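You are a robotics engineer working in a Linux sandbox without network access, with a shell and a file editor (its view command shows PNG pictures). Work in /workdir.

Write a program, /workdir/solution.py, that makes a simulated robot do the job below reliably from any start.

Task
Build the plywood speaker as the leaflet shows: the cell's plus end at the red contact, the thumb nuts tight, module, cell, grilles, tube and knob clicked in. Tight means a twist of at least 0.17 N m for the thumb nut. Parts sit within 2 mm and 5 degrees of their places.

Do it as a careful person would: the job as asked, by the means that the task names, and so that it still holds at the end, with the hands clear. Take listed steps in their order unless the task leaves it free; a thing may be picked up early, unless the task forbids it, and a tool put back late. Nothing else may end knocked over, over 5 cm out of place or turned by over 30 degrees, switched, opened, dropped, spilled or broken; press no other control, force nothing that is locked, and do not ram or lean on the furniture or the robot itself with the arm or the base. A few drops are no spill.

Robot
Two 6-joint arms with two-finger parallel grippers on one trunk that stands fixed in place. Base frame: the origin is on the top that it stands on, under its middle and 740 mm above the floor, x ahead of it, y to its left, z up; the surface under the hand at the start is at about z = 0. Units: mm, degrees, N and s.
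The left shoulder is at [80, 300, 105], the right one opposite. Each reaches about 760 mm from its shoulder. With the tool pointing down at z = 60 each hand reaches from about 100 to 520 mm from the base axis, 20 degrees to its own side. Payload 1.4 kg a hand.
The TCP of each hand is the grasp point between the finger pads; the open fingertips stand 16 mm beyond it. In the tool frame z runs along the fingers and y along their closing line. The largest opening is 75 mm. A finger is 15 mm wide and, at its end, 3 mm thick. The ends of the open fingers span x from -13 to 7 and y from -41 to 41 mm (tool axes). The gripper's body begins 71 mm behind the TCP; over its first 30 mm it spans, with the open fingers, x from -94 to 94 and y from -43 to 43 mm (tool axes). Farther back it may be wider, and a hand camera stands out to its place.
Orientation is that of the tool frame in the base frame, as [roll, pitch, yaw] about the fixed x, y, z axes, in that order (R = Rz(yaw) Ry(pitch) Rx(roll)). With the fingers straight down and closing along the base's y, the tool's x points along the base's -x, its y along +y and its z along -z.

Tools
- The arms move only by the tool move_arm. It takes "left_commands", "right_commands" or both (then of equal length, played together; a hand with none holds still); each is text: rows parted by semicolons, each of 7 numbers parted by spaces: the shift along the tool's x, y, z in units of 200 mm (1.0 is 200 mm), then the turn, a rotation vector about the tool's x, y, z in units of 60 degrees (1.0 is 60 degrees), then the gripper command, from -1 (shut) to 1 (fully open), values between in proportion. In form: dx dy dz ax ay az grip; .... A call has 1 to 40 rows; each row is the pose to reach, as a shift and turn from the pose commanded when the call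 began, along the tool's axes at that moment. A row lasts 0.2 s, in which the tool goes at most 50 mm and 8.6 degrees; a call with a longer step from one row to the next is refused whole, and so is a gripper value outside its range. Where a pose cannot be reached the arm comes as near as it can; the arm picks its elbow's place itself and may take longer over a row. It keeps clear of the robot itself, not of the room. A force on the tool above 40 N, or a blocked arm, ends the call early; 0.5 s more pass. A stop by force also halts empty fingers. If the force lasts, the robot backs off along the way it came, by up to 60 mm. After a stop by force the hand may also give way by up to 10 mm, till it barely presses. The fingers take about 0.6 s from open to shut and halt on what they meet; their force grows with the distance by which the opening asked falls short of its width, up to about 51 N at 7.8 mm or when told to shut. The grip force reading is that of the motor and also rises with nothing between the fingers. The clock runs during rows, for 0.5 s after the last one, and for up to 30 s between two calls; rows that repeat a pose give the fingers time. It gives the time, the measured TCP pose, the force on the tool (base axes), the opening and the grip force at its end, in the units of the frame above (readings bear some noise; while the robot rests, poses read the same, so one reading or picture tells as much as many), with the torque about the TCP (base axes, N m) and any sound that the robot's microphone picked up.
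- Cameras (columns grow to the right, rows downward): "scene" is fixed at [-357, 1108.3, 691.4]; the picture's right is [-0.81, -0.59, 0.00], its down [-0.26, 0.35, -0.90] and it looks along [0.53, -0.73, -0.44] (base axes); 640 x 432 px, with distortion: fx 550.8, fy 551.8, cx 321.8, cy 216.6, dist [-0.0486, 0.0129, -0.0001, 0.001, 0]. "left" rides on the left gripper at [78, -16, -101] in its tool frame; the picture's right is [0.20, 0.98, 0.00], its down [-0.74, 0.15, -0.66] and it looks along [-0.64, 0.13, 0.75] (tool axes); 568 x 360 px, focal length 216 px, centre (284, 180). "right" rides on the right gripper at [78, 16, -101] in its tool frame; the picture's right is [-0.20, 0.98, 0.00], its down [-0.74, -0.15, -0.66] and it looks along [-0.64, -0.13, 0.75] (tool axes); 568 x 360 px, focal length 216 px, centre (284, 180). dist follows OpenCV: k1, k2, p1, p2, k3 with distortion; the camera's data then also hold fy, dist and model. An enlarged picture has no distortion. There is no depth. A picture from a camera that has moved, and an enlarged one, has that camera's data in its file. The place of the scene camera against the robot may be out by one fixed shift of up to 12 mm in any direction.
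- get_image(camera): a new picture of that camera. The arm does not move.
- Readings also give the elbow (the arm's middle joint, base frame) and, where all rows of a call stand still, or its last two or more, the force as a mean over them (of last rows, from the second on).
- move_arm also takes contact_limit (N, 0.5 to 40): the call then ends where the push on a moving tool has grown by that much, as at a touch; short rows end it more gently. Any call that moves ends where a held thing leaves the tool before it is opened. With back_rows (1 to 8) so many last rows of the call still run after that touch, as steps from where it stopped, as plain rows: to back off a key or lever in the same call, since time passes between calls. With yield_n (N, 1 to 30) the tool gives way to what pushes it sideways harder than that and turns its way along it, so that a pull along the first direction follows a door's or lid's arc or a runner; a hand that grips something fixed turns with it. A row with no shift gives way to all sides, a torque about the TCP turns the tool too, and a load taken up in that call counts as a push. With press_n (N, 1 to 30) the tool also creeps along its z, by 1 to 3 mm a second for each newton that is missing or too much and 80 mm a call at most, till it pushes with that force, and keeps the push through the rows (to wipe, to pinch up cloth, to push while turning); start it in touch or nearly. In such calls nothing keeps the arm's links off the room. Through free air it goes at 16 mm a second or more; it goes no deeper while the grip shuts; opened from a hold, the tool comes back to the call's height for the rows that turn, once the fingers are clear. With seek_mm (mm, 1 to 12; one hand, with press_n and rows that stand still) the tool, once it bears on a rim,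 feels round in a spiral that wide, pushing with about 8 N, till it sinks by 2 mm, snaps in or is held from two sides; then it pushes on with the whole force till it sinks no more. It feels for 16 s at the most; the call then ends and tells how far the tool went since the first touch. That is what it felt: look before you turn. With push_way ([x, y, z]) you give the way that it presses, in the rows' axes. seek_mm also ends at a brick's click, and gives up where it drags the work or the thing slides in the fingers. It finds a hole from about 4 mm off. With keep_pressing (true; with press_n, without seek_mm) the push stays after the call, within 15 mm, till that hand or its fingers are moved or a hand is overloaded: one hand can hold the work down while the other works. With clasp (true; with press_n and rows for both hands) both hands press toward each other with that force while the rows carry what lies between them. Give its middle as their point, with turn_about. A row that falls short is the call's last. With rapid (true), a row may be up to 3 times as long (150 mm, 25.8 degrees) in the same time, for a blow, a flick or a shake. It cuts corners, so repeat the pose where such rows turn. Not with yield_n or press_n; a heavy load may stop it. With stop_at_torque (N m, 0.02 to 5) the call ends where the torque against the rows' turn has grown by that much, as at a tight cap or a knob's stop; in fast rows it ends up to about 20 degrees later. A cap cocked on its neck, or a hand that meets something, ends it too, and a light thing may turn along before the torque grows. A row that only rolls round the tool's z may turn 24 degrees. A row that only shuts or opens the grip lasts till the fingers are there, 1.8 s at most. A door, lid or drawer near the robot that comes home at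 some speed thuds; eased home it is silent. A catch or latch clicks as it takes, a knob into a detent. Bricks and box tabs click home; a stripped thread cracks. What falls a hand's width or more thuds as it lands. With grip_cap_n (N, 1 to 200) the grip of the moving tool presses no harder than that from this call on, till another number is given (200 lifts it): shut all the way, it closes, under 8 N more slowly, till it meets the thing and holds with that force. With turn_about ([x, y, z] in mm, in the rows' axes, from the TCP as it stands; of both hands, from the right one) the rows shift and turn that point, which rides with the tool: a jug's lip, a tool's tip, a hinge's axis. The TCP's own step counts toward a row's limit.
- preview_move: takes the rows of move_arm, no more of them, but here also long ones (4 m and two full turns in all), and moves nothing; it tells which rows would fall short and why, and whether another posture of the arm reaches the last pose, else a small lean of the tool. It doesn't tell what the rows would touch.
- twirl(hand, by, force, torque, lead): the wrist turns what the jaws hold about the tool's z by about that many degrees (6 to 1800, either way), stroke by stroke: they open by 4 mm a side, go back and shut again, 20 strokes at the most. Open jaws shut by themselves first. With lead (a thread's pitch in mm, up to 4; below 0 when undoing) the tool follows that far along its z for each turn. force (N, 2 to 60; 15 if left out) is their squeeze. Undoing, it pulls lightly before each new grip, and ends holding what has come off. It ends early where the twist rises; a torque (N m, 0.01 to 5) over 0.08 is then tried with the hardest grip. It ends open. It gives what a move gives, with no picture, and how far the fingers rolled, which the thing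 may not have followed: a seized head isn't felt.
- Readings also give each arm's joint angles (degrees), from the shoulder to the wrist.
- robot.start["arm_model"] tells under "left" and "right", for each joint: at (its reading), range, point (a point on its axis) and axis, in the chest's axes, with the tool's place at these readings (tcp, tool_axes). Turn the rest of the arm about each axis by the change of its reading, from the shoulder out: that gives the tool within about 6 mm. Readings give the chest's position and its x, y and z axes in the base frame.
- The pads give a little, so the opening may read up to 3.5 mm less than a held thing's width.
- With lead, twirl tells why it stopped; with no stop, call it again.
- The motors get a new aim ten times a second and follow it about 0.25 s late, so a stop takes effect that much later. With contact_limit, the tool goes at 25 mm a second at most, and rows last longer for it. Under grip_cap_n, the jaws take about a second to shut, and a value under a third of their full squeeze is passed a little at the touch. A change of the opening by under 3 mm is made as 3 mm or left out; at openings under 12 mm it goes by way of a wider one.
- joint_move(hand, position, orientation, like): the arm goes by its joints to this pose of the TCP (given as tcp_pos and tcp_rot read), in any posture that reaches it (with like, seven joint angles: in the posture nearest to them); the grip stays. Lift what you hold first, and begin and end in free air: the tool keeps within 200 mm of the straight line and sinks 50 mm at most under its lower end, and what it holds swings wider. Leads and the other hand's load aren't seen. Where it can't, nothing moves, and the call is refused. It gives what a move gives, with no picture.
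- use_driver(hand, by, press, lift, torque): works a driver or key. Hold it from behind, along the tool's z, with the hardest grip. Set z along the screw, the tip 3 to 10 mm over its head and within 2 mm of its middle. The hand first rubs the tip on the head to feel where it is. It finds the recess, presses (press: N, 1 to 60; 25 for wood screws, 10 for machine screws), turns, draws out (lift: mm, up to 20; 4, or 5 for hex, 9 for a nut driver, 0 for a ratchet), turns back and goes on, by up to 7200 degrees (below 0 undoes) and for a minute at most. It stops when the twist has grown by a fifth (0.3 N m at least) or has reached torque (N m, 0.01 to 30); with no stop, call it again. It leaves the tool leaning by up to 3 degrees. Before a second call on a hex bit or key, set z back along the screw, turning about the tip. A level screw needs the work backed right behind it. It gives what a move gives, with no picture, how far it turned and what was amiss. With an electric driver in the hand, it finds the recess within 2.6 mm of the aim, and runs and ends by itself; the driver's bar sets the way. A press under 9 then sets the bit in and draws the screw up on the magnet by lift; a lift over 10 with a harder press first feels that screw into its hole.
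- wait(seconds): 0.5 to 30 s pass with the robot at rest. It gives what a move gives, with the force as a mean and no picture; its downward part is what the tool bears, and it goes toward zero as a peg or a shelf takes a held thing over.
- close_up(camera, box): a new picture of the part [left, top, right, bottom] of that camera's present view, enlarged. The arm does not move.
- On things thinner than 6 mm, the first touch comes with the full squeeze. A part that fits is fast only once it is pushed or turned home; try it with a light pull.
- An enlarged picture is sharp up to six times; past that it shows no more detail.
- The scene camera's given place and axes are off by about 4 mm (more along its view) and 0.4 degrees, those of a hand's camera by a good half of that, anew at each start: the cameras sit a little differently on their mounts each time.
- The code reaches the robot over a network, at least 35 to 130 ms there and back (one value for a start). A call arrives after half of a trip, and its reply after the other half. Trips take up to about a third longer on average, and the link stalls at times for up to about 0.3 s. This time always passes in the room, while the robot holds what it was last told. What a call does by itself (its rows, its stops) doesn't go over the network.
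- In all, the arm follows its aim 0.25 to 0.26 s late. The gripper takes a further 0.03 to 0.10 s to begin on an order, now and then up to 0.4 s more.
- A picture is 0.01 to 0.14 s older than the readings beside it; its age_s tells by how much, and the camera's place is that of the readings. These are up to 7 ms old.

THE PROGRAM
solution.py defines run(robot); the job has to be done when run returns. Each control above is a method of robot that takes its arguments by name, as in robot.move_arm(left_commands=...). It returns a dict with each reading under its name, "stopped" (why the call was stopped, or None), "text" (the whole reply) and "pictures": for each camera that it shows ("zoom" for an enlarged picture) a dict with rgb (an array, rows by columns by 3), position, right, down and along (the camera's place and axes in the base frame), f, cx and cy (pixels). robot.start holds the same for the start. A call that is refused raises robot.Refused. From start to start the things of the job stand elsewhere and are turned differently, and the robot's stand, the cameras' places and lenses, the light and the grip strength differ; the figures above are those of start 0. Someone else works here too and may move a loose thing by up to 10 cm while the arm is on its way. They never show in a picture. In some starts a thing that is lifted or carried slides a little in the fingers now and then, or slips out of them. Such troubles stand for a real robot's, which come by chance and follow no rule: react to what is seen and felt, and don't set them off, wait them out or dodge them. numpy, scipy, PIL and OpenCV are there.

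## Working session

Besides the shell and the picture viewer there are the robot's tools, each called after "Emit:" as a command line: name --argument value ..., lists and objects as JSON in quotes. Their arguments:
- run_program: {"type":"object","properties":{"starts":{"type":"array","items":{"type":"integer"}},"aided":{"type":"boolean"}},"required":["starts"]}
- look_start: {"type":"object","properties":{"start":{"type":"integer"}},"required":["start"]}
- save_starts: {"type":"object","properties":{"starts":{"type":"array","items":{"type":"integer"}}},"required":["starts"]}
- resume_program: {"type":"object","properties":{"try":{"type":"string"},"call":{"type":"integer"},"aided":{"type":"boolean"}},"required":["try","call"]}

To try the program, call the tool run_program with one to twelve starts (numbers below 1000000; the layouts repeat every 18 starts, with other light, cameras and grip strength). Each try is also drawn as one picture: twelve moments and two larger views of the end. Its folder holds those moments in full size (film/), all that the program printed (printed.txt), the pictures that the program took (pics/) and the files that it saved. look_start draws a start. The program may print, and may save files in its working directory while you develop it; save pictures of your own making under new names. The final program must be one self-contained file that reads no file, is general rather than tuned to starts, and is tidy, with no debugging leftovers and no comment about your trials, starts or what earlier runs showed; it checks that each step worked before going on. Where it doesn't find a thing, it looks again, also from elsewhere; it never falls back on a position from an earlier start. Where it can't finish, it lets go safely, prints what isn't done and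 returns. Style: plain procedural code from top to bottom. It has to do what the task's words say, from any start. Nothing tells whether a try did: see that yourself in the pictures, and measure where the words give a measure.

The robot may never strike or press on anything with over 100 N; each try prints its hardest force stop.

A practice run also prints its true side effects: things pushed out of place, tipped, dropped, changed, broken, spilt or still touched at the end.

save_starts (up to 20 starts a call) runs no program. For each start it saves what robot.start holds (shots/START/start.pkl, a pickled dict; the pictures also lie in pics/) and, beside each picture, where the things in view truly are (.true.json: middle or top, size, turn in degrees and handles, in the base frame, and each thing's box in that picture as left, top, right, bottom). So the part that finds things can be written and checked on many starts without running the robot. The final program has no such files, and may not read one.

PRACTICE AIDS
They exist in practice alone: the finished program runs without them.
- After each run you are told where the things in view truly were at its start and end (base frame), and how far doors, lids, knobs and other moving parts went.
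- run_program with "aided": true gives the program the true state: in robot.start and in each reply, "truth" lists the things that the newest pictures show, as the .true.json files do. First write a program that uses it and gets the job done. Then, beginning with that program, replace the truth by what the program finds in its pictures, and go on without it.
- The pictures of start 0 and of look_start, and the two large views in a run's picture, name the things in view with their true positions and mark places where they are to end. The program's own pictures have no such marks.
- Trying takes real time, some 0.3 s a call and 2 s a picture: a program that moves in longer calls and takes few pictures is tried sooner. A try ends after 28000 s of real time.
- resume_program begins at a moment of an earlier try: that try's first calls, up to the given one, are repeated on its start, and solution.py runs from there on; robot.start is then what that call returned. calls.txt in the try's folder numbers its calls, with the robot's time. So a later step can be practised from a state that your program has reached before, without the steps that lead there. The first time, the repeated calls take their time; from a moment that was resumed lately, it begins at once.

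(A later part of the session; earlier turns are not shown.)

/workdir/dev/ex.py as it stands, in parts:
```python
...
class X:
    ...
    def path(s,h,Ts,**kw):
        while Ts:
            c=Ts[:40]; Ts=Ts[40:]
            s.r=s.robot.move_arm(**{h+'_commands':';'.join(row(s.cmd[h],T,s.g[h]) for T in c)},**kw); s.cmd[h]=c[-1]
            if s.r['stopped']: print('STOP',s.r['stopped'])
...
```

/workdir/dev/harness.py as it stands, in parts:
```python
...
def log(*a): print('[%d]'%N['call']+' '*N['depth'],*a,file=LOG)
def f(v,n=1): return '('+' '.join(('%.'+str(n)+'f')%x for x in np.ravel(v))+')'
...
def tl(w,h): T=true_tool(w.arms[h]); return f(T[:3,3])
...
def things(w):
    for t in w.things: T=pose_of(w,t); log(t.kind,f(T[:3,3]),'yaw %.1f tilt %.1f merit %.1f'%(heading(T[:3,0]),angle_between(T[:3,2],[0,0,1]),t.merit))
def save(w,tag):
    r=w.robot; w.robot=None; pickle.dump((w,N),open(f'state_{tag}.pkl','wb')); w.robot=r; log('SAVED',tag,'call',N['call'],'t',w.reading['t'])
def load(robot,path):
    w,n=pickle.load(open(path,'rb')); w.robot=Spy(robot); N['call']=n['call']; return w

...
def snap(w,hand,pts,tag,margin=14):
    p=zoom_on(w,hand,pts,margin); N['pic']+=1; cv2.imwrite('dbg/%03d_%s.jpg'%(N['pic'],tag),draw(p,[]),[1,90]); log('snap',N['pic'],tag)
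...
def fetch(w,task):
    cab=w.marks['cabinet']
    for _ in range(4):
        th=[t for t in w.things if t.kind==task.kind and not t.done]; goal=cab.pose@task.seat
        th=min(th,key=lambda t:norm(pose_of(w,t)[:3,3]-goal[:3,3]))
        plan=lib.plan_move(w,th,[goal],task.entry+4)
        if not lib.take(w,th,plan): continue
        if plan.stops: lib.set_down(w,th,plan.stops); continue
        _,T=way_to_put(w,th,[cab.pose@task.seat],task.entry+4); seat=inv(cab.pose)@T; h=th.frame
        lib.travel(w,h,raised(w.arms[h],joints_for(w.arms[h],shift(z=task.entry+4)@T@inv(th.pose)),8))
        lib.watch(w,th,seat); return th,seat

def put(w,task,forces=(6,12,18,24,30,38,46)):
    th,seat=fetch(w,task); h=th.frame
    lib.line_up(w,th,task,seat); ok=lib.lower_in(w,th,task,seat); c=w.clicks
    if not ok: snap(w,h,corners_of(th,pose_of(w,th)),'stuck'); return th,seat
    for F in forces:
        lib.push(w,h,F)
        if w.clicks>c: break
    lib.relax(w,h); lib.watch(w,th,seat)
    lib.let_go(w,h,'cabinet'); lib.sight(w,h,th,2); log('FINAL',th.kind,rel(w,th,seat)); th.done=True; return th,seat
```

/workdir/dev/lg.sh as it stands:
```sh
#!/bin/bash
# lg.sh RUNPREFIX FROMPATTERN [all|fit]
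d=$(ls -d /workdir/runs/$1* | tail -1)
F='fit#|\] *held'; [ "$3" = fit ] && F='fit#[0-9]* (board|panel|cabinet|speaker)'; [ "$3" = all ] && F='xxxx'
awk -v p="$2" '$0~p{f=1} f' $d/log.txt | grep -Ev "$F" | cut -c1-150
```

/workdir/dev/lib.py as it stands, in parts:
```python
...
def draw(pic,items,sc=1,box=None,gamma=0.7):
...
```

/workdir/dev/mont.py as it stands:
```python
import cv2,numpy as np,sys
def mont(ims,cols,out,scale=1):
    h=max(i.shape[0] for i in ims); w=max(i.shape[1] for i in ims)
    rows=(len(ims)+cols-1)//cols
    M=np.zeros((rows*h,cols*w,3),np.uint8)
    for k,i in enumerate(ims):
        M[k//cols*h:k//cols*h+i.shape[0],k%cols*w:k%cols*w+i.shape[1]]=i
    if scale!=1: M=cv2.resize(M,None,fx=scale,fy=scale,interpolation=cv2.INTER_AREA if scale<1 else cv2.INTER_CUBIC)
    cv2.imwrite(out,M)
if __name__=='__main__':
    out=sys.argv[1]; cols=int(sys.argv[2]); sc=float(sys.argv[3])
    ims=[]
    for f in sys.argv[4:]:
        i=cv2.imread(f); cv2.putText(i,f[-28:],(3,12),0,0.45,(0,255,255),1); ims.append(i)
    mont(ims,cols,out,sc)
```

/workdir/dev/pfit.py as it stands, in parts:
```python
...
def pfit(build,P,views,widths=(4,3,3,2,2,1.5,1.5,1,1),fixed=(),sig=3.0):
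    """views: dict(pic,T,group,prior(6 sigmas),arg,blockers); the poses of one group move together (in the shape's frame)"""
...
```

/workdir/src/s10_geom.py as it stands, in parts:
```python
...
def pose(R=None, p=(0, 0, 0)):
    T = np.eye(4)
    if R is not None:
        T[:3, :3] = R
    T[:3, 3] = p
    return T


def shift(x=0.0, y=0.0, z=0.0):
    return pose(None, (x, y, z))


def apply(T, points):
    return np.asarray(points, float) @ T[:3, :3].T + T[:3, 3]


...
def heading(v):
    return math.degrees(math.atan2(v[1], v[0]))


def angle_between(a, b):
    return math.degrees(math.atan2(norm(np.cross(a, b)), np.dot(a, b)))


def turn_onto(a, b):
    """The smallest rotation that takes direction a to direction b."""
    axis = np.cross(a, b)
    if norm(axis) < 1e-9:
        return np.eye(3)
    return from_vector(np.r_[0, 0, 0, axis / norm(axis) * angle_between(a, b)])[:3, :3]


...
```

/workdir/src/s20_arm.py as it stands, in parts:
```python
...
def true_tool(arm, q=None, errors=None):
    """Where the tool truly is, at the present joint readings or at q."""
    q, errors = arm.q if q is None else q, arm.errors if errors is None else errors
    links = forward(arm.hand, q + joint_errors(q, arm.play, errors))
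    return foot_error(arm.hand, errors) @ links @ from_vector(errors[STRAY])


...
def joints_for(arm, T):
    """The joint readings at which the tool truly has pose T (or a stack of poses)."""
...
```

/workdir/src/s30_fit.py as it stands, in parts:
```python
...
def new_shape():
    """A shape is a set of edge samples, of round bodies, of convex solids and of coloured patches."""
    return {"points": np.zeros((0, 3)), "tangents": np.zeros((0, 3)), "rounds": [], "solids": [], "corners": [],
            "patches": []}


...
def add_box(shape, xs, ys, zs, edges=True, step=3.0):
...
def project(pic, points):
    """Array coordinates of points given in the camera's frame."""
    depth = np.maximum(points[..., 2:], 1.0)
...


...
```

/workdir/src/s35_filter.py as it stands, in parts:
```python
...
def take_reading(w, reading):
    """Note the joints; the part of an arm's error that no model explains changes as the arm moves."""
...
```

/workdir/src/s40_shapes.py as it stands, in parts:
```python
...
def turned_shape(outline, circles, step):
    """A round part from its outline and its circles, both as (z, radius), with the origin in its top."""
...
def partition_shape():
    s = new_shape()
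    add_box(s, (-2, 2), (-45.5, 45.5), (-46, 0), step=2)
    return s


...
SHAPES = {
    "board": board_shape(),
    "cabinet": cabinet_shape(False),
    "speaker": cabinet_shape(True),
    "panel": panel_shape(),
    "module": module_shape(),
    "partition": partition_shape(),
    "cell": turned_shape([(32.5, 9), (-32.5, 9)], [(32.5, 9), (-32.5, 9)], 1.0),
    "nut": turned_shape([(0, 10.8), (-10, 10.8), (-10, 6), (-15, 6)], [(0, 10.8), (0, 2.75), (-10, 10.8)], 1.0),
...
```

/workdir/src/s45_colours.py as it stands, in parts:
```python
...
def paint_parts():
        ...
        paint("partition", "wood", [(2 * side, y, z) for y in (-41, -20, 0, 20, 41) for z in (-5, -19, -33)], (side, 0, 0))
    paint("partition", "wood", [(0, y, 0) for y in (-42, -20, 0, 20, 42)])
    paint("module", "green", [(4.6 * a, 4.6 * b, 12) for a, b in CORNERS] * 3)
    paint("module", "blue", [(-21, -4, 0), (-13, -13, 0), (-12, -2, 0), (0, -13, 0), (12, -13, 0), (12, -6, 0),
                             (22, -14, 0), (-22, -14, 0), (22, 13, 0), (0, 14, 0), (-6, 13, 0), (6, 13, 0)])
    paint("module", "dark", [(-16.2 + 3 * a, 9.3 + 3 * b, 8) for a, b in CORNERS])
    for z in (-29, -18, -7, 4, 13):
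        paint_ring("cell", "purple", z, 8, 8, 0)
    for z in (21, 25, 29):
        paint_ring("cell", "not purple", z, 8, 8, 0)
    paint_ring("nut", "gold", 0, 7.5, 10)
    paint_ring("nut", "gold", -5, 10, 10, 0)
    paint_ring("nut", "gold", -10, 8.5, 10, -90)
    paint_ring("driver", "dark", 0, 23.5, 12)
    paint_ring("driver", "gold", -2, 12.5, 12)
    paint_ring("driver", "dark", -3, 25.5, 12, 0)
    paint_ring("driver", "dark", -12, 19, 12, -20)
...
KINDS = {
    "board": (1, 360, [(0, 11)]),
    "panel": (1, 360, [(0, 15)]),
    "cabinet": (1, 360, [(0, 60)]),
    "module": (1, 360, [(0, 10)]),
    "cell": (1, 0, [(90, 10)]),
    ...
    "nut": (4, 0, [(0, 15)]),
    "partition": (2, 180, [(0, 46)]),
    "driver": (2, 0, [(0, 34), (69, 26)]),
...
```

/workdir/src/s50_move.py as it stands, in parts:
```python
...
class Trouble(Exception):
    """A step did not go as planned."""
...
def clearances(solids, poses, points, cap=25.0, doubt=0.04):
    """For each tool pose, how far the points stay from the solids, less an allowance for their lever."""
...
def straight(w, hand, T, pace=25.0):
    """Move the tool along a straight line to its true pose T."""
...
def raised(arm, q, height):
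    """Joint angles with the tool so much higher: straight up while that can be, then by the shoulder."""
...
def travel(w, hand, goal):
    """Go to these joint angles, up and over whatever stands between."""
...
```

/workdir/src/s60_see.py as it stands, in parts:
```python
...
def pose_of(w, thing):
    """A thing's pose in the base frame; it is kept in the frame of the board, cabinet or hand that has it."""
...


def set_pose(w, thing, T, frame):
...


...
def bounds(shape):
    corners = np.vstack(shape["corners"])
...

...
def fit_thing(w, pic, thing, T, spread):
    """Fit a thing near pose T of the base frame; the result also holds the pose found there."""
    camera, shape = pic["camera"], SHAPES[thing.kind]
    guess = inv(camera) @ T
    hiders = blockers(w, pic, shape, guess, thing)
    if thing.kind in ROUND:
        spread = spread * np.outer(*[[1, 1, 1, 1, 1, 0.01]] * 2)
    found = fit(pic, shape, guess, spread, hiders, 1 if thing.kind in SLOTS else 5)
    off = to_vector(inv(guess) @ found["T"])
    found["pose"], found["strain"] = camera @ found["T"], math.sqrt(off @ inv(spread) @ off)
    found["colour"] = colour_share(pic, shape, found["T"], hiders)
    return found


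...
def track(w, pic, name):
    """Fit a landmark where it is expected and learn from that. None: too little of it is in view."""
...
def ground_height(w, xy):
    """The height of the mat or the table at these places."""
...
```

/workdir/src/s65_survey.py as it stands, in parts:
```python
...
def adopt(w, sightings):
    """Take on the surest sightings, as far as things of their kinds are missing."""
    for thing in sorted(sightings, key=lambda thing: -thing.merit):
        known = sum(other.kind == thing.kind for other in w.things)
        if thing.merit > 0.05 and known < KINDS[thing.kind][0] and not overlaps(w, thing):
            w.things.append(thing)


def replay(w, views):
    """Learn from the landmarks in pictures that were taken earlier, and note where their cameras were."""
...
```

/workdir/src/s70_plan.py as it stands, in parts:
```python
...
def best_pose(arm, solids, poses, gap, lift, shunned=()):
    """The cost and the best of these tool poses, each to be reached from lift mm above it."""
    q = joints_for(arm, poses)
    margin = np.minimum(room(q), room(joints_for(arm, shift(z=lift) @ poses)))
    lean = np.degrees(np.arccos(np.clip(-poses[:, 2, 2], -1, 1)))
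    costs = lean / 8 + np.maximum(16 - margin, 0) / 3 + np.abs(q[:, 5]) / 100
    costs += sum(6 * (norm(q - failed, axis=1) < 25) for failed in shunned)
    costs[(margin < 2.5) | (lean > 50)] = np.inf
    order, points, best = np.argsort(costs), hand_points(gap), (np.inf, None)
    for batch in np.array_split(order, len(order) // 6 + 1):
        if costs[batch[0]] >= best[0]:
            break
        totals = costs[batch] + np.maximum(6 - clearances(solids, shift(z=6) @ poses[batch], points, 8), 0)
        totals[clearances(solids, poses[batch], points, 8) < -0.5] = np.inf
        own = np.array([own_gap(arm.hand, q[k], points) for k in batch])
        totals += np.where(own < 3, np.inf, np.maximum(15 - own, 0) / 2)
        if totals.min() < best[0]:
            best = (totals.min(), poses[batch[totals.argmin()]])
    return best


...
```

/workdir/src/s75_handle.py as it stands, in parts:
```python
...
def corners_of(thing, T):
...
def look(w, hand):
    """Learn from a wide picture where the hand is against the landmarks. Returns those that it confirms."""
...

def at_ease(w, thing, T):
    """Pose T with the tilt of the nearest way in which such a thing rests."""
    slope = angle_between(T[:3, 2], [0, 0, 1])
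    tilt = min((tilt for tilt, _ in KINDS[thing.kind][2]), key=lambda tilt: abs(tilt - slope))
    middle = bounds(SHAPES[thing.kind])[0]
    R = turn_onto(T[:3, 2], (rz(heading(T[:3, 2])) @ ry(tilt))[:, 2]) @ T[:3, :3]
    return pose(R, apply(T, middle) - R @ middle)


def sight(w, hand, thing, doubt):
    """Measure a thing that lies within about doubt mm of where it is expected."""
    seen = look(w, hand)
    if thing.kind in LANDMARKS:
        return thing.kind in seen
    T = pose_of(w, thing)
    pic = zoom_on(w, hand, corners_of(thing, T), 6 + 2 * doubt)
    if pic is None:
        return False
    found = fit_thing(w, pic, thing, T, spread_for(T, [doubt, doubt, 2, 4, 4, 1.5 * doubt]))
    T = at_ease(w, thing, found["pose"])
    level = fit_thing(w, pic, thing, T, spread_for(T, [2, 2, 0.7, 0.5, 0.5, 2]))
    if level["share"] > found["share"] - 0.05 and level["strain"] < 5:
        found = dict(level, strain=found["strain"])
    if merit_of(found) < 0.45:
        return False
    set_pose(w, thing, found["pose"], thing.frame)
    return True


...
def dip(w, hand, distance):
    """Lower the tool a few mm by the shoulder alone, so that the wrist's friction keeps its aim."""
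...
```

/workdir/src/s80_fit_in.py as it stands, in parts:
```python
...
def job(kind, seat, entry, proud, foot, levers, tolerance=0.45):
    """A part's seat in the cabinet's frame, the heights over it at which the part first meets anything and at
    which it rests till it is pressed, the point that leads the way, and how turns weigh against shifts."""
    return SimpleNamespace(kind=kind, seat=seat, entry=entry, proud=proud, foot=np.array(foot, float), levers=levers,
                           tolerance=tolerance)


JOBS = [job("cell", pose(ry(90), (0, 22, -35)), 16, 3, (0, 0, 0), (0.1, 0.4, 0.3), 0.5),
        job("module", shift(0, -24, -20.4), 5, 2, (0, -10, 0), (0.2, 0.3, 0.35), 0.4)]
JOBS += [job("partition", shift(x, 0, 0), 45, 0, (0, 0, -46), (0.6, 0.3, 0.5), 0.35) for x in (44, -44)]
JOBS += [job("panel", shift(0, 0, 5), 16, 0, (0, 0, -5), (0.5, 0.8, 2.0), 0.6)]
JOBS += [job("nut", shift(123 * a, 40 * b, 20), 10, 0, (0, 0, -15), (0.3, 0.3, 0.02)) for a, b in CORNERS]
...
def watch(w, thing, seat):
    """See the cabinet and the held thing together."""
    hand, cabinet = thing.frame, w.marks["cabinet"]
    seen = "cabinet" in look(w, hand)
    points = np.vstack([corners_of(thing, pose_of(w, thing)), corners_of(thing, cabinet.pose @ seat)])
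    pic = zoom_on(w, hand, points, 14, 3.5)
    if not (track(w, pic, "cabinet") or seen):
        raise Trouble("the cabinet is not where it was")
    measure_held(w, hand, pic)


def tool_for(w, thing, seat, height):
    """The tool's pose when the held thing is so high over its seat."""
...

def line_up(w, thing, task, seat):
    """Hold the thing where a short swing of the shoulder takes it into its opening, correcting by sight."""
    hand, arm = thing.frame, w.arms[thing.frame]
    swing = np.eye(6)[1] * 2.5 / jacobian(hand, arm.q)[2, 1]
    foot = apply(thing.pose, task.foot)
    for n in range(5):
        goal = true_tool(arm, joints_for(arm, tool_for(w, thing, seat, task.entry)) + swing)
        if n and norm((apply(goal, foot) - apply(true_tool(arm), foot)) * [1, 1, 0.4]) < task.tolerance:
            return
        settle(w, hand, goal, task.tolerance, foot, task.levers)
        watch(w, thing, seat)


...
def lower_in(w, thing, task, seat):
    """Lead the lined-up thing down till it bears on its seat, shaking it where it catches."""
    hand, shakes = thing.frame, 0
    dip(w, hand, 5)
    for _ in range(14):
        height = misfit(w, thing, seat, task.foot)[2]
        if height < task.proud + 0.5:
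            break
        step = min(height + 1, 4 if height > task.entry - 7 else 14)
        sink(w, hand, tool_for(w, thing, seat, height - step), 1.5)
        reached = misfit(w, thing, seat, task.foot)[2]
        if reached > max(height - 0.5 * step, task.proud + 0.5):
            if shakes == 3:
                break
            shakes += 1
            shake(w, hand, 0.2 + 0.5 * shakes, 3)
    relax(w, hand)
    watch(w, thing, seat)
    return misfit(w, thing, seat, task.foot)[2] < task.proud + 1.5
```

```bash
cd /workdir; dev/lg.sh 021 . | head -90; dev/lg.sh 021 'SAVED p2' all | grep fit#
```

```text
[187] PLAN partition (340 388 57) left cost 1.7 lean 1 stop None t=244
[188] travel left (339.4 389.2 92.0) q (-15 15 95 71 90 -13) miss (-0.0 -0.1 -0.0 0.0 0.7 0.1)
[191] settle True tol 1.5 (-0.6 0.6 -0.4) (-0.0 0.1 0.4)
[195] settle True tol 0.8 (-0.4 -0.1 0.1) (-0.3 -0.2 0.0)
[196] open_to 0 gap 3.1 force 51
[199] travel left (243.7 165.7 131.3) q (30 -3 106 77 88 32) miss (-0.2 -0.4 -0.0 -0.1 -0.6 -0.0)
[201] watch (0.69 0.85 58.94)(0.2 -0.9 0.4)
[205] settle True tol 0.35 (0.2 0.3 -0.0) (-0.2 0.1 -0.0)
[207] watch (-0.53 0.18 47.42)(0.5 -0.4 -0.2)
[208] settle True tol 0.35 (0.0 0.0 -0.3) (-0.2 0.2 -0.2)
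[210] watch (-0.29 -0.04 47.31)(0.5 -0.5 -0.2)
[211]  dip 5 (243.5 166.0 115.9) (-0.5 1.1 2.2)
[212]  sink (1.5) (242.3 166.3 116.7) F (3.6 -0.9 5.9) clicks 2
[213]  shake (0.7 3.0) (242.2 166.4 116.7) F (1.4 -0.6 2.9) clicks 2
[214]  sink (1.5) (242.3 166.4 116.4) F (0.5 1.3 7.0) clicks 2
[215]  shake (1.2 3.0) (242.2 166.4 116.7) F (0.0 -0.5 1.6) clicks 2
[216]  sink (1.5) (242.2 166.4 116.3) F (0.1 0.6 6.9) clicks 2
[217]  shake (1.7 3.0) (241.8 167.0 116.9) F (-1.3 0.2 2.5) clicks 2
[218]  sink (1.5) (242.6 166.4 116.3) F (-0.9 1.7 3.4) clicks 2
[221]  watch (-0.32 -0.49 43.97)(0.5 -0.2 -0.3)
[221] lower_in False
[222] snap 30 stuck
[222] SAVED p2 call 222 t 294.7
[222] PLAN panel (417 131 26) left cost 2.1 lean 0 stop None t=295
[223] travel left (397.5 130.1 62.0) q (33 29 83 69 88 -56) miss (0.1 -0.2 -0.1 0.1 -0.0 0.0)
[225] settle True tol 1.5 (-0.8 -0.6 0.8) (-0.2 -0.2 -0.1)
[229] settle True tol 0.8 (-0.0 -0.3 1.1) (0.2 -0.3 0.2)
[230] open_to 0 gap 64.4 force 51
[232] SAVED panelheld call 232 t 311.7
[233] travel left (224.0 123.0 116.9) q (53 -3 108 72 88 -35) miss (0.2 -0.5 0.1 -0.1 0.0 0.3)
[224] fit#31 cabinet z1.0 e0.86 c1.00 n128 s1.4 d (0.9 0.2 -0.5) (-0.1 0.0 0.2)
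[224] fit#32 panel z1.0 e0.99 c1.00 n192 s1.7 d (0.7 0.9 0.6) (0.0 -0.0 0.3)
[224] fit#33 board z1.0 e0.96 c1.00 n49 s0.6 d (0.2 -0.0 0.1) (-0.1 -0.1 0.1)
[226] fit#34 cabinet z1.0 e0.89 c1.00 n86 s0.7 d (-0.1 -0.4 -0.2) (-0.1 0.0 0.1)
[226] fit#35 panel z1.0 e0.98 c1.00 n163 s1.2 d (0.3 0.8 0.3) (0.0 -0.0 0.2)
[226] fit#36 board z1.0 e0.94 c1.00 n47 s0.4 d (0.2 0.0 0.1) (-0.1 0.0 0.0)
[232]  fit#37 panel z1.3 e0.99 c1.00 n132 s4.5 d (0.3 -0.5 -0.9) (2.2 1.5 0.4)
[232]  fit#38 panel z1.3 e0.99 c1.00 n132 s1.3 d (0.3 -0.5 -0.9) (2.3 1.7 0.5)
[234]  fit#39 board z1.0 e0.76 c0.85 n56 s0.6 d (0.3 -0.0 0.3) (-0.1 0.0 0.1)
```

```bash
cd /workdir/dev; python - <<'E'
from lib import *
d='/workdir/runs/021_start0/dbg/'
print(sorted(x.split('/')[-1] for x in glob.glob(d+'02[0-9]*.jpg')+glob.glob(d+'03[0]*.jpg')))
a=cv2.imread(glob.glob(d+'030_*.jpg')[0]); print(a.shape)
ims=[]
for n in (28,29):
    P=pickle.load(open(d+'%03d.pkl'%n,'rb')); p=P['pic']; print(P['kind'],p['f']/216)
P1=pickle.load(open(d+'028.pkl','rb')); P2=pickle.load(open(d+'029.pkl','rb')); p=P1['pic']
uv=project(p,apply(P1['T'],[-44,-46,0])).astype(int); box=(uv[0]-40,max(uv[1]-30,0),uv[0]+40,max(uv[1]-30,0)+80)
ims=[draw(p,[],5,box),draw(p,[(SHAPES['cabinet'],P1['T']),(SHAPES['partition'],P2['T'])],5,box)]
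mont(ims,2,'/workdir/v/a.png')
E
```

```text
['020_cabinet.jpg', '021_panel.jpg', '022_board.jpg', '023_cabinet.jpg', '024_partition.jpg', '025_cabinet.jpg', '026_panel.jpg', '027_board.jpg', '028_cabinet.jpg', '029_partition.jpg', '030_stuck.jpg']
(360, 568, 3)
cabinet 1.7597222222222224
partition 1.7597222222222224
```

View /workdir/v/a.png

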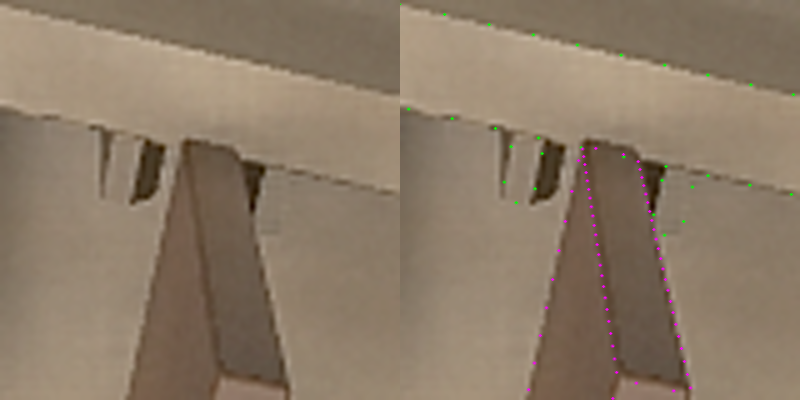

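```bash
cd /workdir; dev/lg.sh 021 . all | grep -E 'fit#[0-9]* (cab|part)' | head -18; cd dev; python - <<'E'
from lib import *
from pfit import pfit
def part(P):
    s=new_shape(); add_box(s,(-P.t/2,P.t/2),(-P.l/2,P.l/2),(-P.h,0),step=2.01); return s
import glob
for run,ns in (('020',(4,8)),('020',(36,40)),('021',(5,10))):
  V=[]
  for n in ns:
    P=pickle.load(open(f'/workdir/runs/{run}_start0/dbg/%03d.pkl'%n,'rb')); 
    if P['kind']!='partition': print('no',P['kind']); continue
    W=P['pic']['camera']@P['T']; print(W[:3,3]); W[2,3]=57.1
    V.append(dict(pic=P['pic'],T=inv(P['pic']['camera'])@W,group=n,prior=[3,3,.01,.1,.1,2],blockers=P['blockers']))
  if V: pfit(part,dict(t=4,l=91,h=46),V,fixed=('h',))
E
```

```text
[190] fit#3 partition z2.1 e0.91 c1.00 n135 s0.6 d (0.8 0.9 -1.1) (0.7 -0.5 -0.5)
[190] fit#4 partition z2.1 e0.91 c1.00 n132 s0.2 d (-0.1 0.0 -0.0) (-0.0 -0.1 0.0)
[193] fit#7 partition z2.2 e0.91 c1.00 n132 s0.5 d (0.3 0.1 -0.8) (0.2 -0.7 -0.2)
[193] fit#8 partition z2.2 e0.91 c1.00 n131 s0.6 d (-0.4 -0.1 0.1) (-0.1 -0.2 0.1)
[198]  fit#9 partition z2.0 e0.93 c1.00 n106 s0.4 d (-0.0 0.1 -0.0) (-0.0 0.1 0.1)
[200]  fit#10 cabinet z1.0 e0.94 c0.97 n623 s0.9 d (-0.2 0.1 -0.3) (0.2 -0.1 -0.0)
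[201]  fit#13 cabinet z1.7 e0.93 c0.98 n434 s0.2 d (-0.1 -0.0 0.1) (0.0 -0.0 -0.0)
[201]   fit#14 partition z1.7 e0.91 c0.67 n104 s0.6 d (0.1 0.3 0.0) (-0.1 0.1 0.3)
[206]  fit#15 cabinet z1.0 e0.94 c0.97 n600 s0.7 d (-0.1 -0.3 0.2) (-0.0 0.0 0.2)
[207]  fit#18 cabinet z1.7 e0.92 c0.99 n425 s0.4 d (-0.1 -0.0 0.2) (-0.0 0.1 0.0)
[207]   fit#19 partition z1.7 e0.90 c0.67 n103 s0.7 d (0.1 0.3 0.0) (-0.1 0.1 0.3)
[209]  fit#20 cabinet z1.0 e0.93 c0.95 n600 s0.8 d (-0.4 -0.4 -0.2) (0.0 0.0 -0.0)
[210]  fit#23 cabinet z1.7 e0.92 c0.99 n425 s0.5 d (-0.3 -0.1 -0.0) (-0.0 0.1 -0.0)
[210]   fit#24 partition z1.7 e0.90 c0.67 n102 s0.7 d (0.1 0.3 0.0) (-0.1 0.1 0.3)
[220]   fit#25 cabinet z1.0 e0.94 c0.97 n595 s0.5 d (-0.2 -0.0 -0.0) (0.1 -0.1 0.0)
[221]   fit#28 cabinet z1.8 e0.93 c0.99 n420 s0.2 d (-0.1 -0.0 0.1) (0.0 0.0 -0.0)
[221]    fit#29 partition z1.8 e0.91 c0.67 n97 s0.7 d (0.2 0.3 0.1) (-0.0 -0.1 0.2)
[224] fit#31 cabinet z1.0 e0.86 c1.00 n128 s1.4 d (0.9 0.2 -0.5) (-0.1 0.0 0.2)
[342.49 329.2   56.29]
[342.66 329.23  55.73]
{'t': 3.85, 'l': 90.64} share 0.92
[341.29 389.07  55.57]
[341.04 389.82  55.12]
{'t': 3.82, 'l': 90.05} share 0.93
no panel
no cabinet
```

```bash
cd /workdir/dev; cat > cal.py <<'E'
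from lib import *
from pfit import pfit
import sys
def cell(P): return turned_shape([(P.l/2,P.r),(-P.l/2,P.r)],[(P.l/2,P.e),(-P.l/2,P.e)],1.0137)
def views(run,ns,z,kind):
  V=[]
  for n in ns:
    P=pickle.load(open(glob.glob(f'/workdir/runs/{run}_*/dbg/%03d.pkl'%n)[0],'rb')); assert P['kind']==kind,P['kind']
    W=P['pic']['camera']@P['T']; print(W[:3,3],end=' '); W[2,3]=z
    pr=[.01,3,3,2,.1,.01] if kind=='cell' else [3,3,.01,.1,.1,2]
    if kind=='cell': W[:3,:3]=rz(heading(W[:3,2]))@ry(90)
    V.append(dict(pic=P['pic'],T=inv(P['pic']['camera'])@W,group=n,prior=pr,blockers=P['blockers']))
  return V
if __name__=='__main__':
  ims=[]
  for ns,z in (((2,5),22.1),((31,),35.7)):
    V=views('019',ns,z,'cell'); pfit(cell,dict(l=65,r=9,e=9),V); ims+=[draw(V[-1]['pic'],[(V[-1]['shape'],V[-1]['fit'],V[-1]['blockers'])])]
  mont(ims,2,'/workdir/v/a.png')
E
python cal.py
```

```text
[230.03 421.44  20.9 ] [229.84 421.39  20.37] {'l': 62.39, 'r': 9.11, 'e': 9.21} share 0.75
[266.7  124.04  37.32] {'l': 64.76, 'r': 9.17, 'e': 9.48} share 0.83
```

View /workdir/v/a.png

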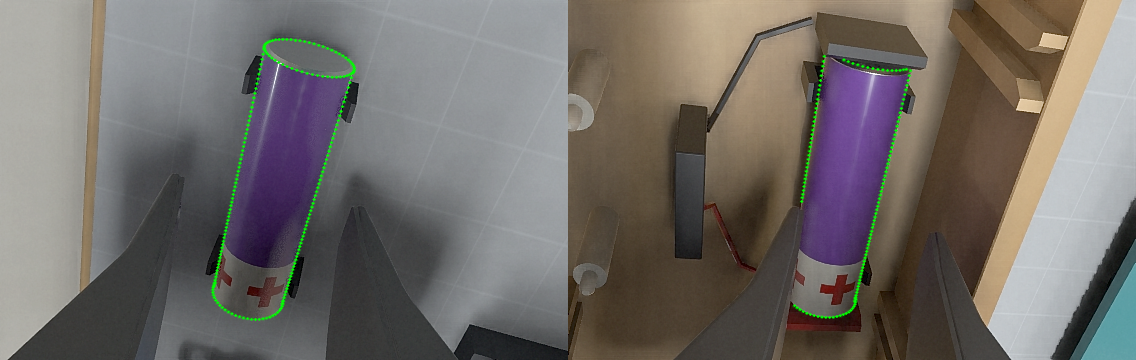

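```bash
cd /workdir; python - <<'E'
p='src/s40_shapes.py'; s=open(p).read()
s=s.replace("add_box(s, (-2, 2), (-45.5, 45.5), (-46, 0), step=2)","add_box(s, (-1.93, 1.93), (-45.2, 45.2), (-45.7, 0), step=2)")
s=s.replace('turned_shape([(32.5, 9), (-32.5, 9)], [(32.5, 9), (-32.5, 9)], 1.0)','turned_shape([(30.5, 9.1), (-32.3, 9.1)], [(30.5, 9.1), (-32.3, 9.1)], 1.0)')
open(p,'w').write(s)
p='src/s45_colours.py'; s=open(p).read()
s=s.replace('(2, 180, [(0, 46)])','(2, 180, [(0, 45.7)])').replace("for z in (21, 25, 29):","for z in (21, 25, 28):")
open(p,'w').write(s)
p='src/s75_handle.py'; s=open(p).read()
a=s.index('def at_ease'); b=s.index('def sight')
s=s[:a]+'''def at_ease(w, thing, T):
    """Pose T with the tilt of the nearest way in which such a thing rests, and its height if it is near that."""
    slope = angle_between(T[:3, 2], [0, 0, 1])
    tilt, height = min(KINDS[thing.kind][2], key=lambda rest: abs(rest[0] - slope))
    middle = bounds(SHAPES[thing.kind])[0]
    R = turn_onto(T[:3, 2], (rz(heading(T[:3, 2])) @ ry(tilt))[:, 2]) @ T[:3, :3]
    T = pose(R, apply(T, middle) - R @ middle)
    drop = T[2, 3] - height - ground_height(w, T[None, :2, 3])[0]
    return shift(z=-drop) @ T if abs(drop) < 2.5 and tilt == 0 and thing.kind != "module" else T


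'''+s[b:]
open(p,'w').write(s)
p='src/s80_fit_in.py'; s=open(p).read()
s=s.replace('''job("partition", shift(x, 0, 0), 45, 0''','''job("partition", shift(x, 0, 0), 45.7, 0''').replace('job("panel", shift(0, 0, 5), 16, 0','job("panel", shift(0, 0, 5), 15, 0')
s=s.replace('''levers=levers,
                           tolerance=tolerance)''','''levers=levers,
                           tolerance=tolerance, clear=4.5 if kind == "panel" else 2.5)''')
s=s.replace("np.eye(6)[1] * 2.5 / jacobian","np.eye(6)[1] * task.clear / jacobian").replace("    dip(w, hand, 5)\n","    dip(w, hand, task.clear + 2.5)\n")
s=s.replace('''    if not (track(w, pic, "cabinet") or seen):
''','''    if not (track(w, pic, "cabinet") or seen or thing.kind == "panel"):
''')
s=s.replace('''def line_up(''','''def approach(w, thing, task, seat):
    """Bring the held thing over its seat; the panel, which hides the cabinet, comes in from the side."""
    hand, arm, cabinet = thing.frame, w.arms[thing.frame], w.marks["cabinet"]
    if thing.kind != "panel":
        travel(w, hand, raised(arm, joints_for(arm, tool_for(w, thing, seat, task.entry + 4)), 8))
        watch(w, thing, seat)
        return
    travel(w, hand, joints_for(arm, tool_for(w, thing, shift(y=55) @ seat, 34)))
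    for aside, height in ((55, 32), (26, 28)):
        straight(w, hand, tool_for(w, thing, shift(y=aside) @ seat, height))
        if "cabinet" not in look(w, hand):
            raise Trouble("the cabinet is not where it was")
        watch(w, thing, seat)
    straight(w, hand, tool_for(w, thing, seat, 25))


def line_up(''')
s=s.replace("    hand, arm, cabinet = thing.frame, w.arms[thing.frame], w.marks[\"cabinet\"]\n    if thing.kind !=","    hand, arm = thing.frame, w.arms[thing.frame]\n    if thing.kind !=")
open(p,'w').write(s)
p='dev/harness.py'; s=open(p).read()
a=s.index("        lib.travel(w,h,raised(w.arms[h],joints_for(w.arms[h],shift(z=task.entry+4)"); b=s.index("def put")
s=s[:a]+"        lib.approach(w,th,task,seat); return th,seat\n"+s[b:]
s=s.replace("if not ok: snap(w,h,corners_of(th,pose_of(w,th)),'stuck'); return th,seat","if not ok: snap(w,h,corners_of(th,pose_of(w,th)),'stuck'); save(w,'stuck'); raise SystemExit")
open(p,'w').write(s)
E
cat > solution.py <<'E'
import sys; sys.path.insert(0,'/workdir/dev')
from harness import *
def run(robot):
    w=load(robot,'/workdir/runs/020_start0/state_p1.pkl'); N['pkl']=1
    put(w,JOBS[3],(6,)); save(w,'p2')
    put(w,JOBS[4],(6,)); save(w,'panel')
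E
```

```text
(no output)
```

Emit:
resume_program --try "020_start0" --call 187

```text
start 0: the program ran to its end; ended at 344 s after 83 calls; force stops 0; side effects: none; picture: runs/022_start0/film.png
truly, at the start (base frame, mm): speaker cabinet middle [260.0, 123.0, 49.0], turned -90.0 degrees; speaker front panel middle [410.0, 123.0, 24.0], turned -90.0 degrees; partition middle [340.0, 323.0, 34.0], turned -90.0 degrees; loudspeaker driver middle [448.0, 323.0, 28.0], turned -90.0 degrees; partition middle [340.0, 383.0, 34.0], turned -90.0 degrees; loudspeaker driver middle [466.0, 523.0, 21.0], turned 174.0 degrees; amplifier module middle [230.0, 328.0, 39.0], turned -90.0 degrees; rechargeable cell middle [230.0, 418.0, 22.0], turned -90.0 degrees; thumb nut middle [242.0, -172.0, 19.0], turned -127.0 degrees; thumb nut middle [306.0, -183.0, 19.0], turned -146.0 degrees; grille middle [464.0, -64.0, 16.0], turned -161.0 degrees; grille middle [492.0, -192.0, 16.0], turned 109.0 degrees; round knob middle [360.0, -160.0, 19.0], turned 16.0 degrees; folded grey t-shirt middle [364.0, -441.0, 29.0], turned -89.0 degrees; folded grey t-shirt middle [381.0, -436.0, 9.0], turned -91.0 degrees; project board middle [340.0, 123.0, 12.0], turned -90.0 degrees
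truly, at the end (base frame, mm): speaker cabinet middle [238.0, 119.0, 49.0], turned -90.0 degrees; speaker front panel middle [237.0, 119.0, 74.0], turned -90.0 degrees; loudspeaker driver middle [448.0, 323.0, 28.0], turned -90.0 degrees; partition middle [237.0, 163.0, 48.0], turned -90.0 degrees; loudspeaker driver middle [466.0, 523.0, 21.0], turned 174.0 degrees; amplifier module middle [214.0, 119.0, 69.0], turned -90.0 degrees; rechargeable cell middle [260.0, 119.0, 37.0], turned -91.0 degrees; thumb nut middle [242.0, -172.0, 19.0], turned -126.0 degrees; thumb nut middle [306.0, -183.0, 19.0], turned -146.0 degrees; grille middle [464.0, -64.0, 16.0], turned -161.0 degrees; grille middle [492.0, -192.0, 16.0], turned 109.0 degrees; bass tube middle [350.0, -82.0, 26.0], turned -90.0 degrees; round knob middle [360.0, -160.0, 19.0], turned 16.0 degrees; project board middle [340.0, 123.0, 12.0], turned -90.0 degrees; folded grey t-shirt middle [364.0, -441.0, 29.0], turned -89.0 degrees; folded grey t-shirt middle [381.0, -436.0, 9.0], turned -91.0 degrees
```

```bash
cd /workdir; dev/lg.sh 022 . | head -90; dev/lg.sh 022 'SAVED p2' all | grep fit# | tail -n +7 | head -30
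```

```text
[187] PLAN partition (340 388 57) left cost 1.8 lean 1 stop None t=244
[188] travel left (339.0 389.3 91.5) q (-15 15 95 71 89 -13) miss (-0.1 -0.1 0.2 -0.1 0.6 0.1)
[191] settle True tol 1.5 (-1.0 0.5 -0.3) (0.1 0.0 0.2)
[195] settle True tol 0.8 (0.1 -0.0 0.4) (-0.2 -0.6 0.1)
[196] open_to 0 gap 3.1 force 51
[199] travel left (243.8 166.0 131.3) q (30 -3 106 77 88 32) miss (-0.2 -0.1 0.1 -0.1 -0.7 0.0)
[201] watch (0.40 0.52 58.30)(-0.1 -0.7 0.6)
[205] settle True tol 0.35 (-0.1 0.4 -0.1) (-0.1 -0.1 -0.1)
[207] watch (-0.66 0.04 48.20)(0.8 -0.5 -0.1)
[208] settle True tol 0.35 (-0.0 0.2 -0.1) (-0.1 -0.2 -0.2)
[210] watch (-0.22 -0.26 48.17)(0.8 -0.4 -0.2)
[211]  dip 5.0 (243.7 166.8 116.6) (-1.5 0.5 0.4)
[212]  sink (1.5) (244.1 166.3 111.4) F (1.8 -0.8 1.7) clicks 2
[213]  sink (1.5) (243.8 166.3 97.2) F (-0.3 0.3 0.9) clicks 2
[214]  sink (1.5) (243.9 166.6 82.0) F (-1.1 -0.3 1.4) clicks 2
[215]  sink (1.5) (243.5 166.7 72.4) F (1.0 -0.5 4.5) clicks 2
[218]  watch (-0.14 -0.30 -0.40)(0.3 -0.1 -0.2)
[218] lower_in True
[219] push (6.0) (244.0 166.8 72.3) F (-0.9 0.5 4.0) clicks 2
[222] watch (-0.14 -0.09 -0.42)(0.3 -0.1 -0.2)
[224] open_to 22 gap 22.1 force 0
[227] FINAL partition (-0.13 0.25 -1.19)(-0.2 0.0 -0.1)
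[227] SAVED p2 call 227 t 291.8
[227] PLAN panel (417 131 26) left cost 2.1 lean 0 stop None t=292
[228] travel left (397.9 130.1 63.6) q (33 29 83 69 88 -56) miss (-0.0 -0.4 -0.1 0.0 -0.2 0.1)
[232] settle True tol 1.5 (0.1 -0.3 1.2) (-0.2 0.0 0.4)
[236] settle True tol 0.8 (0.3 0.0 0.2) (-0.1 -0.0 0.3)
[237] open_to 0 gap 65.0 force 51
[240] travel left (279.6 123.7 119.7) q (44 4 101 72 86 -44) miss (0.1 0.3 0.1 -0.1 -0.1 0.3)
[244] watch (-0.78 53.95 29.80)(-0.6 0.6 0.3)
[248] watch (0.80 25.23 25.73)(-0.5 0.2 0.0)
[254] settle True tol 0.6 (0.2 -0.3 -0.6) (0.1 0.1 0.1)
[256] watch (0.43 0.13 19.01)(0.5 -0.6 0.1)
[257]  dip 7.0 (224.6 122.6 97.9) (-0.8 0.8 0.1)
[258]  sink (1.5) (223.8 123.5 90.7) F (1.6 -1.8 -0.3) clicks 2
[259]  sink (1.5) (224.2 123.2 87.0) F (2.1 -1.0 3.0) clicks 2
[262]  watch (-0.45 -0.36 0.23)(-0.1 -0.1 0.0)
[262] lower_in True
[263] push (6.0) (224.0 123.1 86.8) F (1.2 -0.6 4.6) clicks 2
[266] watch (-0.41 -0.47 0.20)(-0.1 -0.1 0.0)
[268] open_to 75 gap 74.8 force 0
[270] FINAL panel (-0.45 -0.32 0.18)(-0.1 -0.0 0.0)
[270] SAVED panel call 270 t 344.1
[239]  fit#44 panel z1.3 e0.98 c1.00 n141 s6.7 d (0.2 -0.1 -1.4) (4.1 1.7 -0.3)
[239]  fit#45 panel z1.3 e0.99 c1.00 n148 s1.4 d (0.2 -0.0 -1.4) (4.2 1.9 -0.2)
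[242] fit#46 cabinet z1.0 e0.97 c1.00 n110 s0.2 d (0.1 -0.1 -0.0) (-0.0 0.0 -0.1)
[242] fit#47 board z1.0 e0.70 c1.00 n60 s0.8 d (0.0 0.0 -0.1) (-0.0 0.3 0.0)
[243]  fit#48 cabinet z1.0 e0.97 c1.00 n110 s0.3 d (0.1 0.0 0.2) (-0.1 -0.0 -0.0)
[243]  fit#49 board z1.0 e0.71 c1.00 n61 s0.6 d (0.2 0.0 0.1) (-0.0 0.2 0.0)
[244]  fit#50 cabinet z1.0 e0.97 c1.00 n110 s0.2 d (0.1 0.0 0.1) (-0.0 0.0 -0.0)
[244]   fit#51 panel z1.0 e0.97 c1.00 n145 s0.7 d (0.0 0.2 0.1) (0.4 0.2 0.1)
[246] fit#52 cabinet z1.0 e0.93 c1.00 n83 s1.2 d (0.3 0.2 0.2) (-0.0 -0.4 0.1)
[246] fit#53 board z1.0 e0.74 c0.96 n57 s0.5 d (0.3 0.0 0.3) (0.0 0.0 -0.0)
[247]  fit#54 cabinet z1.0 e0.93 c1.00 n83 s1.1 d (0.0 0.1 0.2) (0.0 -0.3 0.1)
[247]  fit#55 board z1.0 e0.74 c0.99 n57 s0.4 d (0.2 0.0 0.2) (0.0 0.1 0.0)
[248]  fit#56 cabinet z1.3 e0.91 c1.00 n82 s1.3 d (0.1 0.2 0.5) (-0.2 -0.3 0.1)
[248]   fit#57 panel z1.3 e0.98 c1.00 n146 s0.6 d (-0.1 0.1 0.2) (0.3 0.2 0.0)
[255]  fit#58 board z1.0 e0.78 c0.69 n55 s0.5 d (0.3 0.0 0.4) (-0.1 -0.0 0.0)
[256]   fit#59 panel z1.3 e0.97 c1.00 n148 s0.8 d (0.0 0.1 0.1) (0.5 0.2 0.1)
[261]   fit#60 board z1.0 e0.83 c0.62 n54 s0.3 d (0.1 0.0 0.0) (-0.0 0.1 0.0)
[262]    fit#61 panel z1.3 e0.98 c1.00 n141 s0.6 d (0.0 0.1 -0.0) (0.3 0.2 0.1)
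[265]  fit#62 board z1.0 e0.83 c0.63 n53 s0.3 d (0.1 0.0 0.1) (-0.0 0.1 0.0)
[266]   fit#63 panel z1.3 e0.98 c1.00 n144 s0.6 d (0.0 0.1 -0.1) (0.3 0.2 0.1)
[270] fit#64 board z1.0 e0.78 c0.78 n54 s0.3 d (0.1 0.0 0.1) (-0.0 0.1 0.0)
```

```bash
cd /workdir
python - <<'E'
p='src/s60_see.py'; s=open(p).read()
s=s.replace('1 if thing.kind in SLOTS else 5','5 if thing.kind in SMALL_KINDS else 1')
open(p,'w').write(s)
p='src/s80_fit_in.py'; s=open(p).read()
s+='''

def close_cabinet(w):
    """With its panel on, the cabinet is known by another shape, and what lies inside is out of sight."""
    del w.marks["panel"]
    w.marks["cabinet"].kind = "speaker"
    w.things = [thing for thing in w.things if not thing.done]
'''
open(p,'w').write(s)
E
cat > solution.py <<'E'
import sys; sys.path.insert(0,'/workdir/dev')
from harness import *
def run(robot):
    w=load(robot,'/workdir/runs/022_start0/state_panel.pkl'); N['pkl']=1; N['verbose']=1
    close_cabinet(w); task=JOBS[5]
    th,seat=fetch(w,task); h=th.frame
    lib.line_up(w,th,task,seat); lib.lower_in(w,th,task,seat); snap(w,h,corners_of(th,pose_of(w,th)),'rest'); save(w,'nut')
    for k in range(2):
        r=take_reading(w,w.robot.twirl(hand=h,by=360,lead=1.0,torque=0.25,force=15)); log('tool',tl(w,h),f(w.arms[h].q))
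        lib.look(w,h); snap(w,h,corners_of(th,w.marks['cabinet'].pose@seat),'tw'); log('tool in cab',f((inv(w.marks['cabinet'].pose)@true_tool(w.arms[h]))[:3,3]))
E
```

```text
(no output)
```

Emit:
resume_program --try "022_start0" --call 270

```text
start 0: the program crashed; ended at 350 s after 3 calls; force stops 0; side effects: none; picture: runs/023_start0/film.png
truly, at the start (base frame, mm): speaker cabinet middle [260.0, 123.0, 49.0], turned -90.0 degrees; speaker front panel middle [410.0, 123.0, 24.0], turned -90.0 degrees; partition middle [340.0, 323.0, 34.0], turned -90.0 degrees; loudspeaker driver middle [448.0, 323.0, 28.0], turned -90.0 degrees; partition middle [340.0, 383.0, 34.0], turned -90.0 degrees; loudspeaker driver middle [466.0, 523.0, 21.0], turned 174.0 degrees; amplifier module middle [230.0, 328.0, 39.0], turned -90.0 degrees; rechargeable cell middle [230.0, 418.0, 22.0], turned -90.0 degrees; thumb nut middle [242.0, -172.0, 19.0], turned -127.0 degrees; thumb nut middle [306.0, -183.0, 19.0], turned -146.0 degrees; grille middle [464.0, -64.0, 16.0], turned -161.0 degrees; grille middle [492.0, -192.0, 16.0], turned 109.0 degrees; round knob middle [360.0, -160.0, 19.0], turned 16.0 degrees; folded grey t-shirt middle [364.0, -441.0, 29.0], turned -89.0 degrees; folded grey t-shirt middle [381.0, -436.0, 9.0], turned -91.0 degrees; project board middle [340.0, 123.0, 12.0], turned -90.0 degrees
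truly, at the end (base frame, mm): speaker cabinet middle [238.0, 119.0, 49.0], turned -90.0 degrees; speaker front panel middle [237.0, 119.0, 74.0], turned -90.0 degrees; loudspeaker driver middle [448.0, 323.0, 28.0], turned -90.0 degrees; partition middle [237.0, 163.0, 48.0], turned -90.0 degrees; loudspeaker driver middle [466.0, 523.0, 21.0], turned 174.0 degrees; thumb nut middle [241.0, -44.0, 19.0], turned -23.0 degrees; thumb nut middle [305.0, -82.0, 19.0], turned -63.0 degrees; thumb nut middle [242.0, -172.0, 19.0], turned -126.0 degrees; thumb nut middle [306.0, -183.0, 19.0], turned -146.0 degrees; grille middle [464.0, -64.0, 16.0], turned -161.0 degrees; grille middle [492.0, -192.0, 16.0], turned 109.0 degrees; bass tube middle [350.0, -82.0, 26.0], turned -90.0 degrees; round knob middle [360.0, -160.0, 19.0], turned 16.0 degrees; folded grey t-shirt middle [364.0, -441.0, 29.0], turned -89.0 degrees; project board middle [340.0, 123.0, 12.0], turned -90.0 degrees; folded grey t-shirt middle [381.0, -436.0, 9.0], turned -91.0 degrees
Traceback (most recent call last):
  File "solution.py", line 6, in run
    th,seat=fetch(w,task); h=th.frame
            ~~~~~^^^^^^^^
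  File "/workdir/dev/harness.py", line 67, in fetch
    if not lib.take(w,th,plan): continue
           ~~~~~~~~^^^^^^^^^^^
  File "/workdir/src/s75_handle.py", line 84, in take
    raise Trouble(f"the {thing.kind} is not where it was")
lib.Trouble: the nut is not where it was
```

```bash
cd /workdir; cut -c1-400 runs/023*/log.txt | grep -Ev 'fit#[0-9]* board|elbow|chest|^right_' | head -120
```

```text
[270] PLAN nut (254 -38 24) left cost 1.8 lean 4 stop None t=344
[271] travel left (252.7 -37.2 58.5) q (62 32 77 68 86 -19) miss (0.1 -0.1 0.2 -0.0 -0.1 0.1)
[272] fit#1 speaker z1.0 e0.97 c1.00 n117 s0.8 d (0.4 0.0 0.3) (-0.1 0.0 0.1)
[273] fit#3 nut z4.5 e0.60 c0.00 n10 s0.7 d (-1.3 -3.1 0.4) (-0.1 -0.3 0.0)
[273] fit#4 nut z4.5 e0.63 c0.00 n11 s0.5 d (-0.1 1.0 -0.1) (0.0 -0.0 -0.0)
```

```bash
cd /workdir; python - <<'E'
p='src/s70_plan.py'; s=open(p).read()
s=s.replace('''        own = np.array(''','''        totals += np.clip(6 - clearances(solids, poses[batch], line_of_sight, 8, 0), 0, 12)
        own = np.array(''')
s=s.replace('''    for batch in np.array_split(order''','''    line_of_sight = np.linspace([6, 0, 2], arm.mount[:3, 3], 14)
    for batch in np.array_split(order''')
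open(p,'w').write(s)
p='src/s65_survey.py'; s=open(p).read()
s=s.replace('''            w.things.append(thing)


def replay''','''            set_pose(w, thing, at_ease(w, thing, pose_of(w, thing)), "board")
            w.things.append(thing)


def replay''')
open(p,'w').write(s)
E
```

```text
(no output)
```

Emit:
resume_program --try "022_start0" --call 270

```text
start 0: the program crashed; ended at 350 s after 3 calls; force stops 0; side effects: none; picture: runs/024_start0/film.png
truly, at the start (base frame, mm): speaker cabinet middle [260.0, 123.0, 49.0], turned -90.0 degrees; speaker front panel middle [410.0, 123.0, 24.0], turned -90.0 degrees; partition middle [340.0, 323.0, 34.0], turned -90.0 degrees; loudspeaker driver middle [448.0, 323.0, 28.0], turned -90.0 degrees; partition middle [340.0, 383.0, 34.0], turned -90.0 degrees; loudspeaker driver middle [466.0, 523.0, 21.0], turned 174.0 degrees; amplifier module middle [230.0, 328.0, 39.0], turned -90.0 degrees; rechargeable cell middle [230.0, 418.0, 22.0], turned -90.0 degrees; thumb nut middle [242.0, -172.0, 19.0], turned -127.0 degrees; thumb nut middle [306.0, -183.0, 19.0], turned -146.0 degrees; grille middle [464.0, -64.0, 16.0], turned -161.0 degrees; grille middle [492.0, -192.0, 16.0], turned 109.0 degrees; round knob middle [360.0, -160.0, 19.0], turned 16.0 degrees; folded grey t-shirt middle [364.0, -441.0, 29.0], turned -89.0 degrees; folded grey t-shirt middle [381.0, -436.0, 9.0], turned -91.0 degrees; project board middle [340.0, 123.0, 12.0], turned -90.0 degrees
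truly, at the end (base frame, mm): speaker cabinet middle [238.0, 119.0, 49.0], turned -90.0 degrees; speaker front panel middle [237.0, 119.0, 74.0], turned -90.0 degrees; loudspeaker driver middle [448.0, 323.0, 28.0], turned -90.0 degrees; partition middle [237.0, 163.0, 48.0], turned -90.0 degrees; loudspeaker driver middle [466.0, 523.0, 21.0], turned 174.0 degrees; thumb nut middle [241.0, -44.0, 19.0], turned -23.0 degrees; thumb nut middle [305.0, -82.0, 19.0], turned -63.0 degrees; thumb nut middle [242.0, -172.0, 19.0], turned -126.0 degrees; thumb nut middle [306.0, -183.0, 19.0], turned -146.0 degrees; grille middle [464.0, -64.0, 16.0], turned -161.0 degrees; grille middle [492.0, -192.0, 16.0], turned 109.0 degrees; bass tube middle [350.0, -82.0, 26.0], turned -90.0 degrees; round knob middle [360.0, -160.0, 19.0], turned 16.0 degrees; folded grey t-shirt middle [364.0, -441.0, 29.0], turned -89.0 degrees; project board middle [340.0, 123.0, 12.0], turned -90.0 degrees; folded grey t-shirt middle [381.0, -436.0, 9.0], turned -91.0 degrees
Traceback (most recent call last):
  File "solution.py", line 6, in run
    th,seat=fetch(w,task); h=th.frame
            ~~~~~^^^^^^^^
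  File "/workdir/dev/harness.py", line 67, in fetch
    if not lib.take(w,th,plan): continue
           ~~~~~~~~^^^^^^^^^^^
  File "/workdir/src/s75_handle.py", line 84, in take
    raise Trouble(f"the {thing.kind} is not where it was")
lib.Trouble: the nut is not where it was
```

```bash
cd /workdir; cut -c1-400 runs/024*/log.txt | grep -Ev 'fit#[0-9]* (board|speaker)|elbow|chest|^right_' | head -120
```

```text
[270] PLAN nut (254 -38 24) left cost 13.8 lean 4 stop None t=344
[271] travel left (253.8 -38.2 61.0) q (62 32 76 68 86 -19) miss (0.0 -0.2 -0.2 0.1 -0.1 0.1)
[273] fit#3 nut z4.5 e0.75 c0.00 n15 s0.7 d (-1.2 -3.0 0.6) (0.6 -0.7 0.0)
[273] fit#4 nut z4.5 e0.76 c0.00 n16 s0.5 d (-0.1 0.9 -0.1) (0.0 0.0 -0.0)
```

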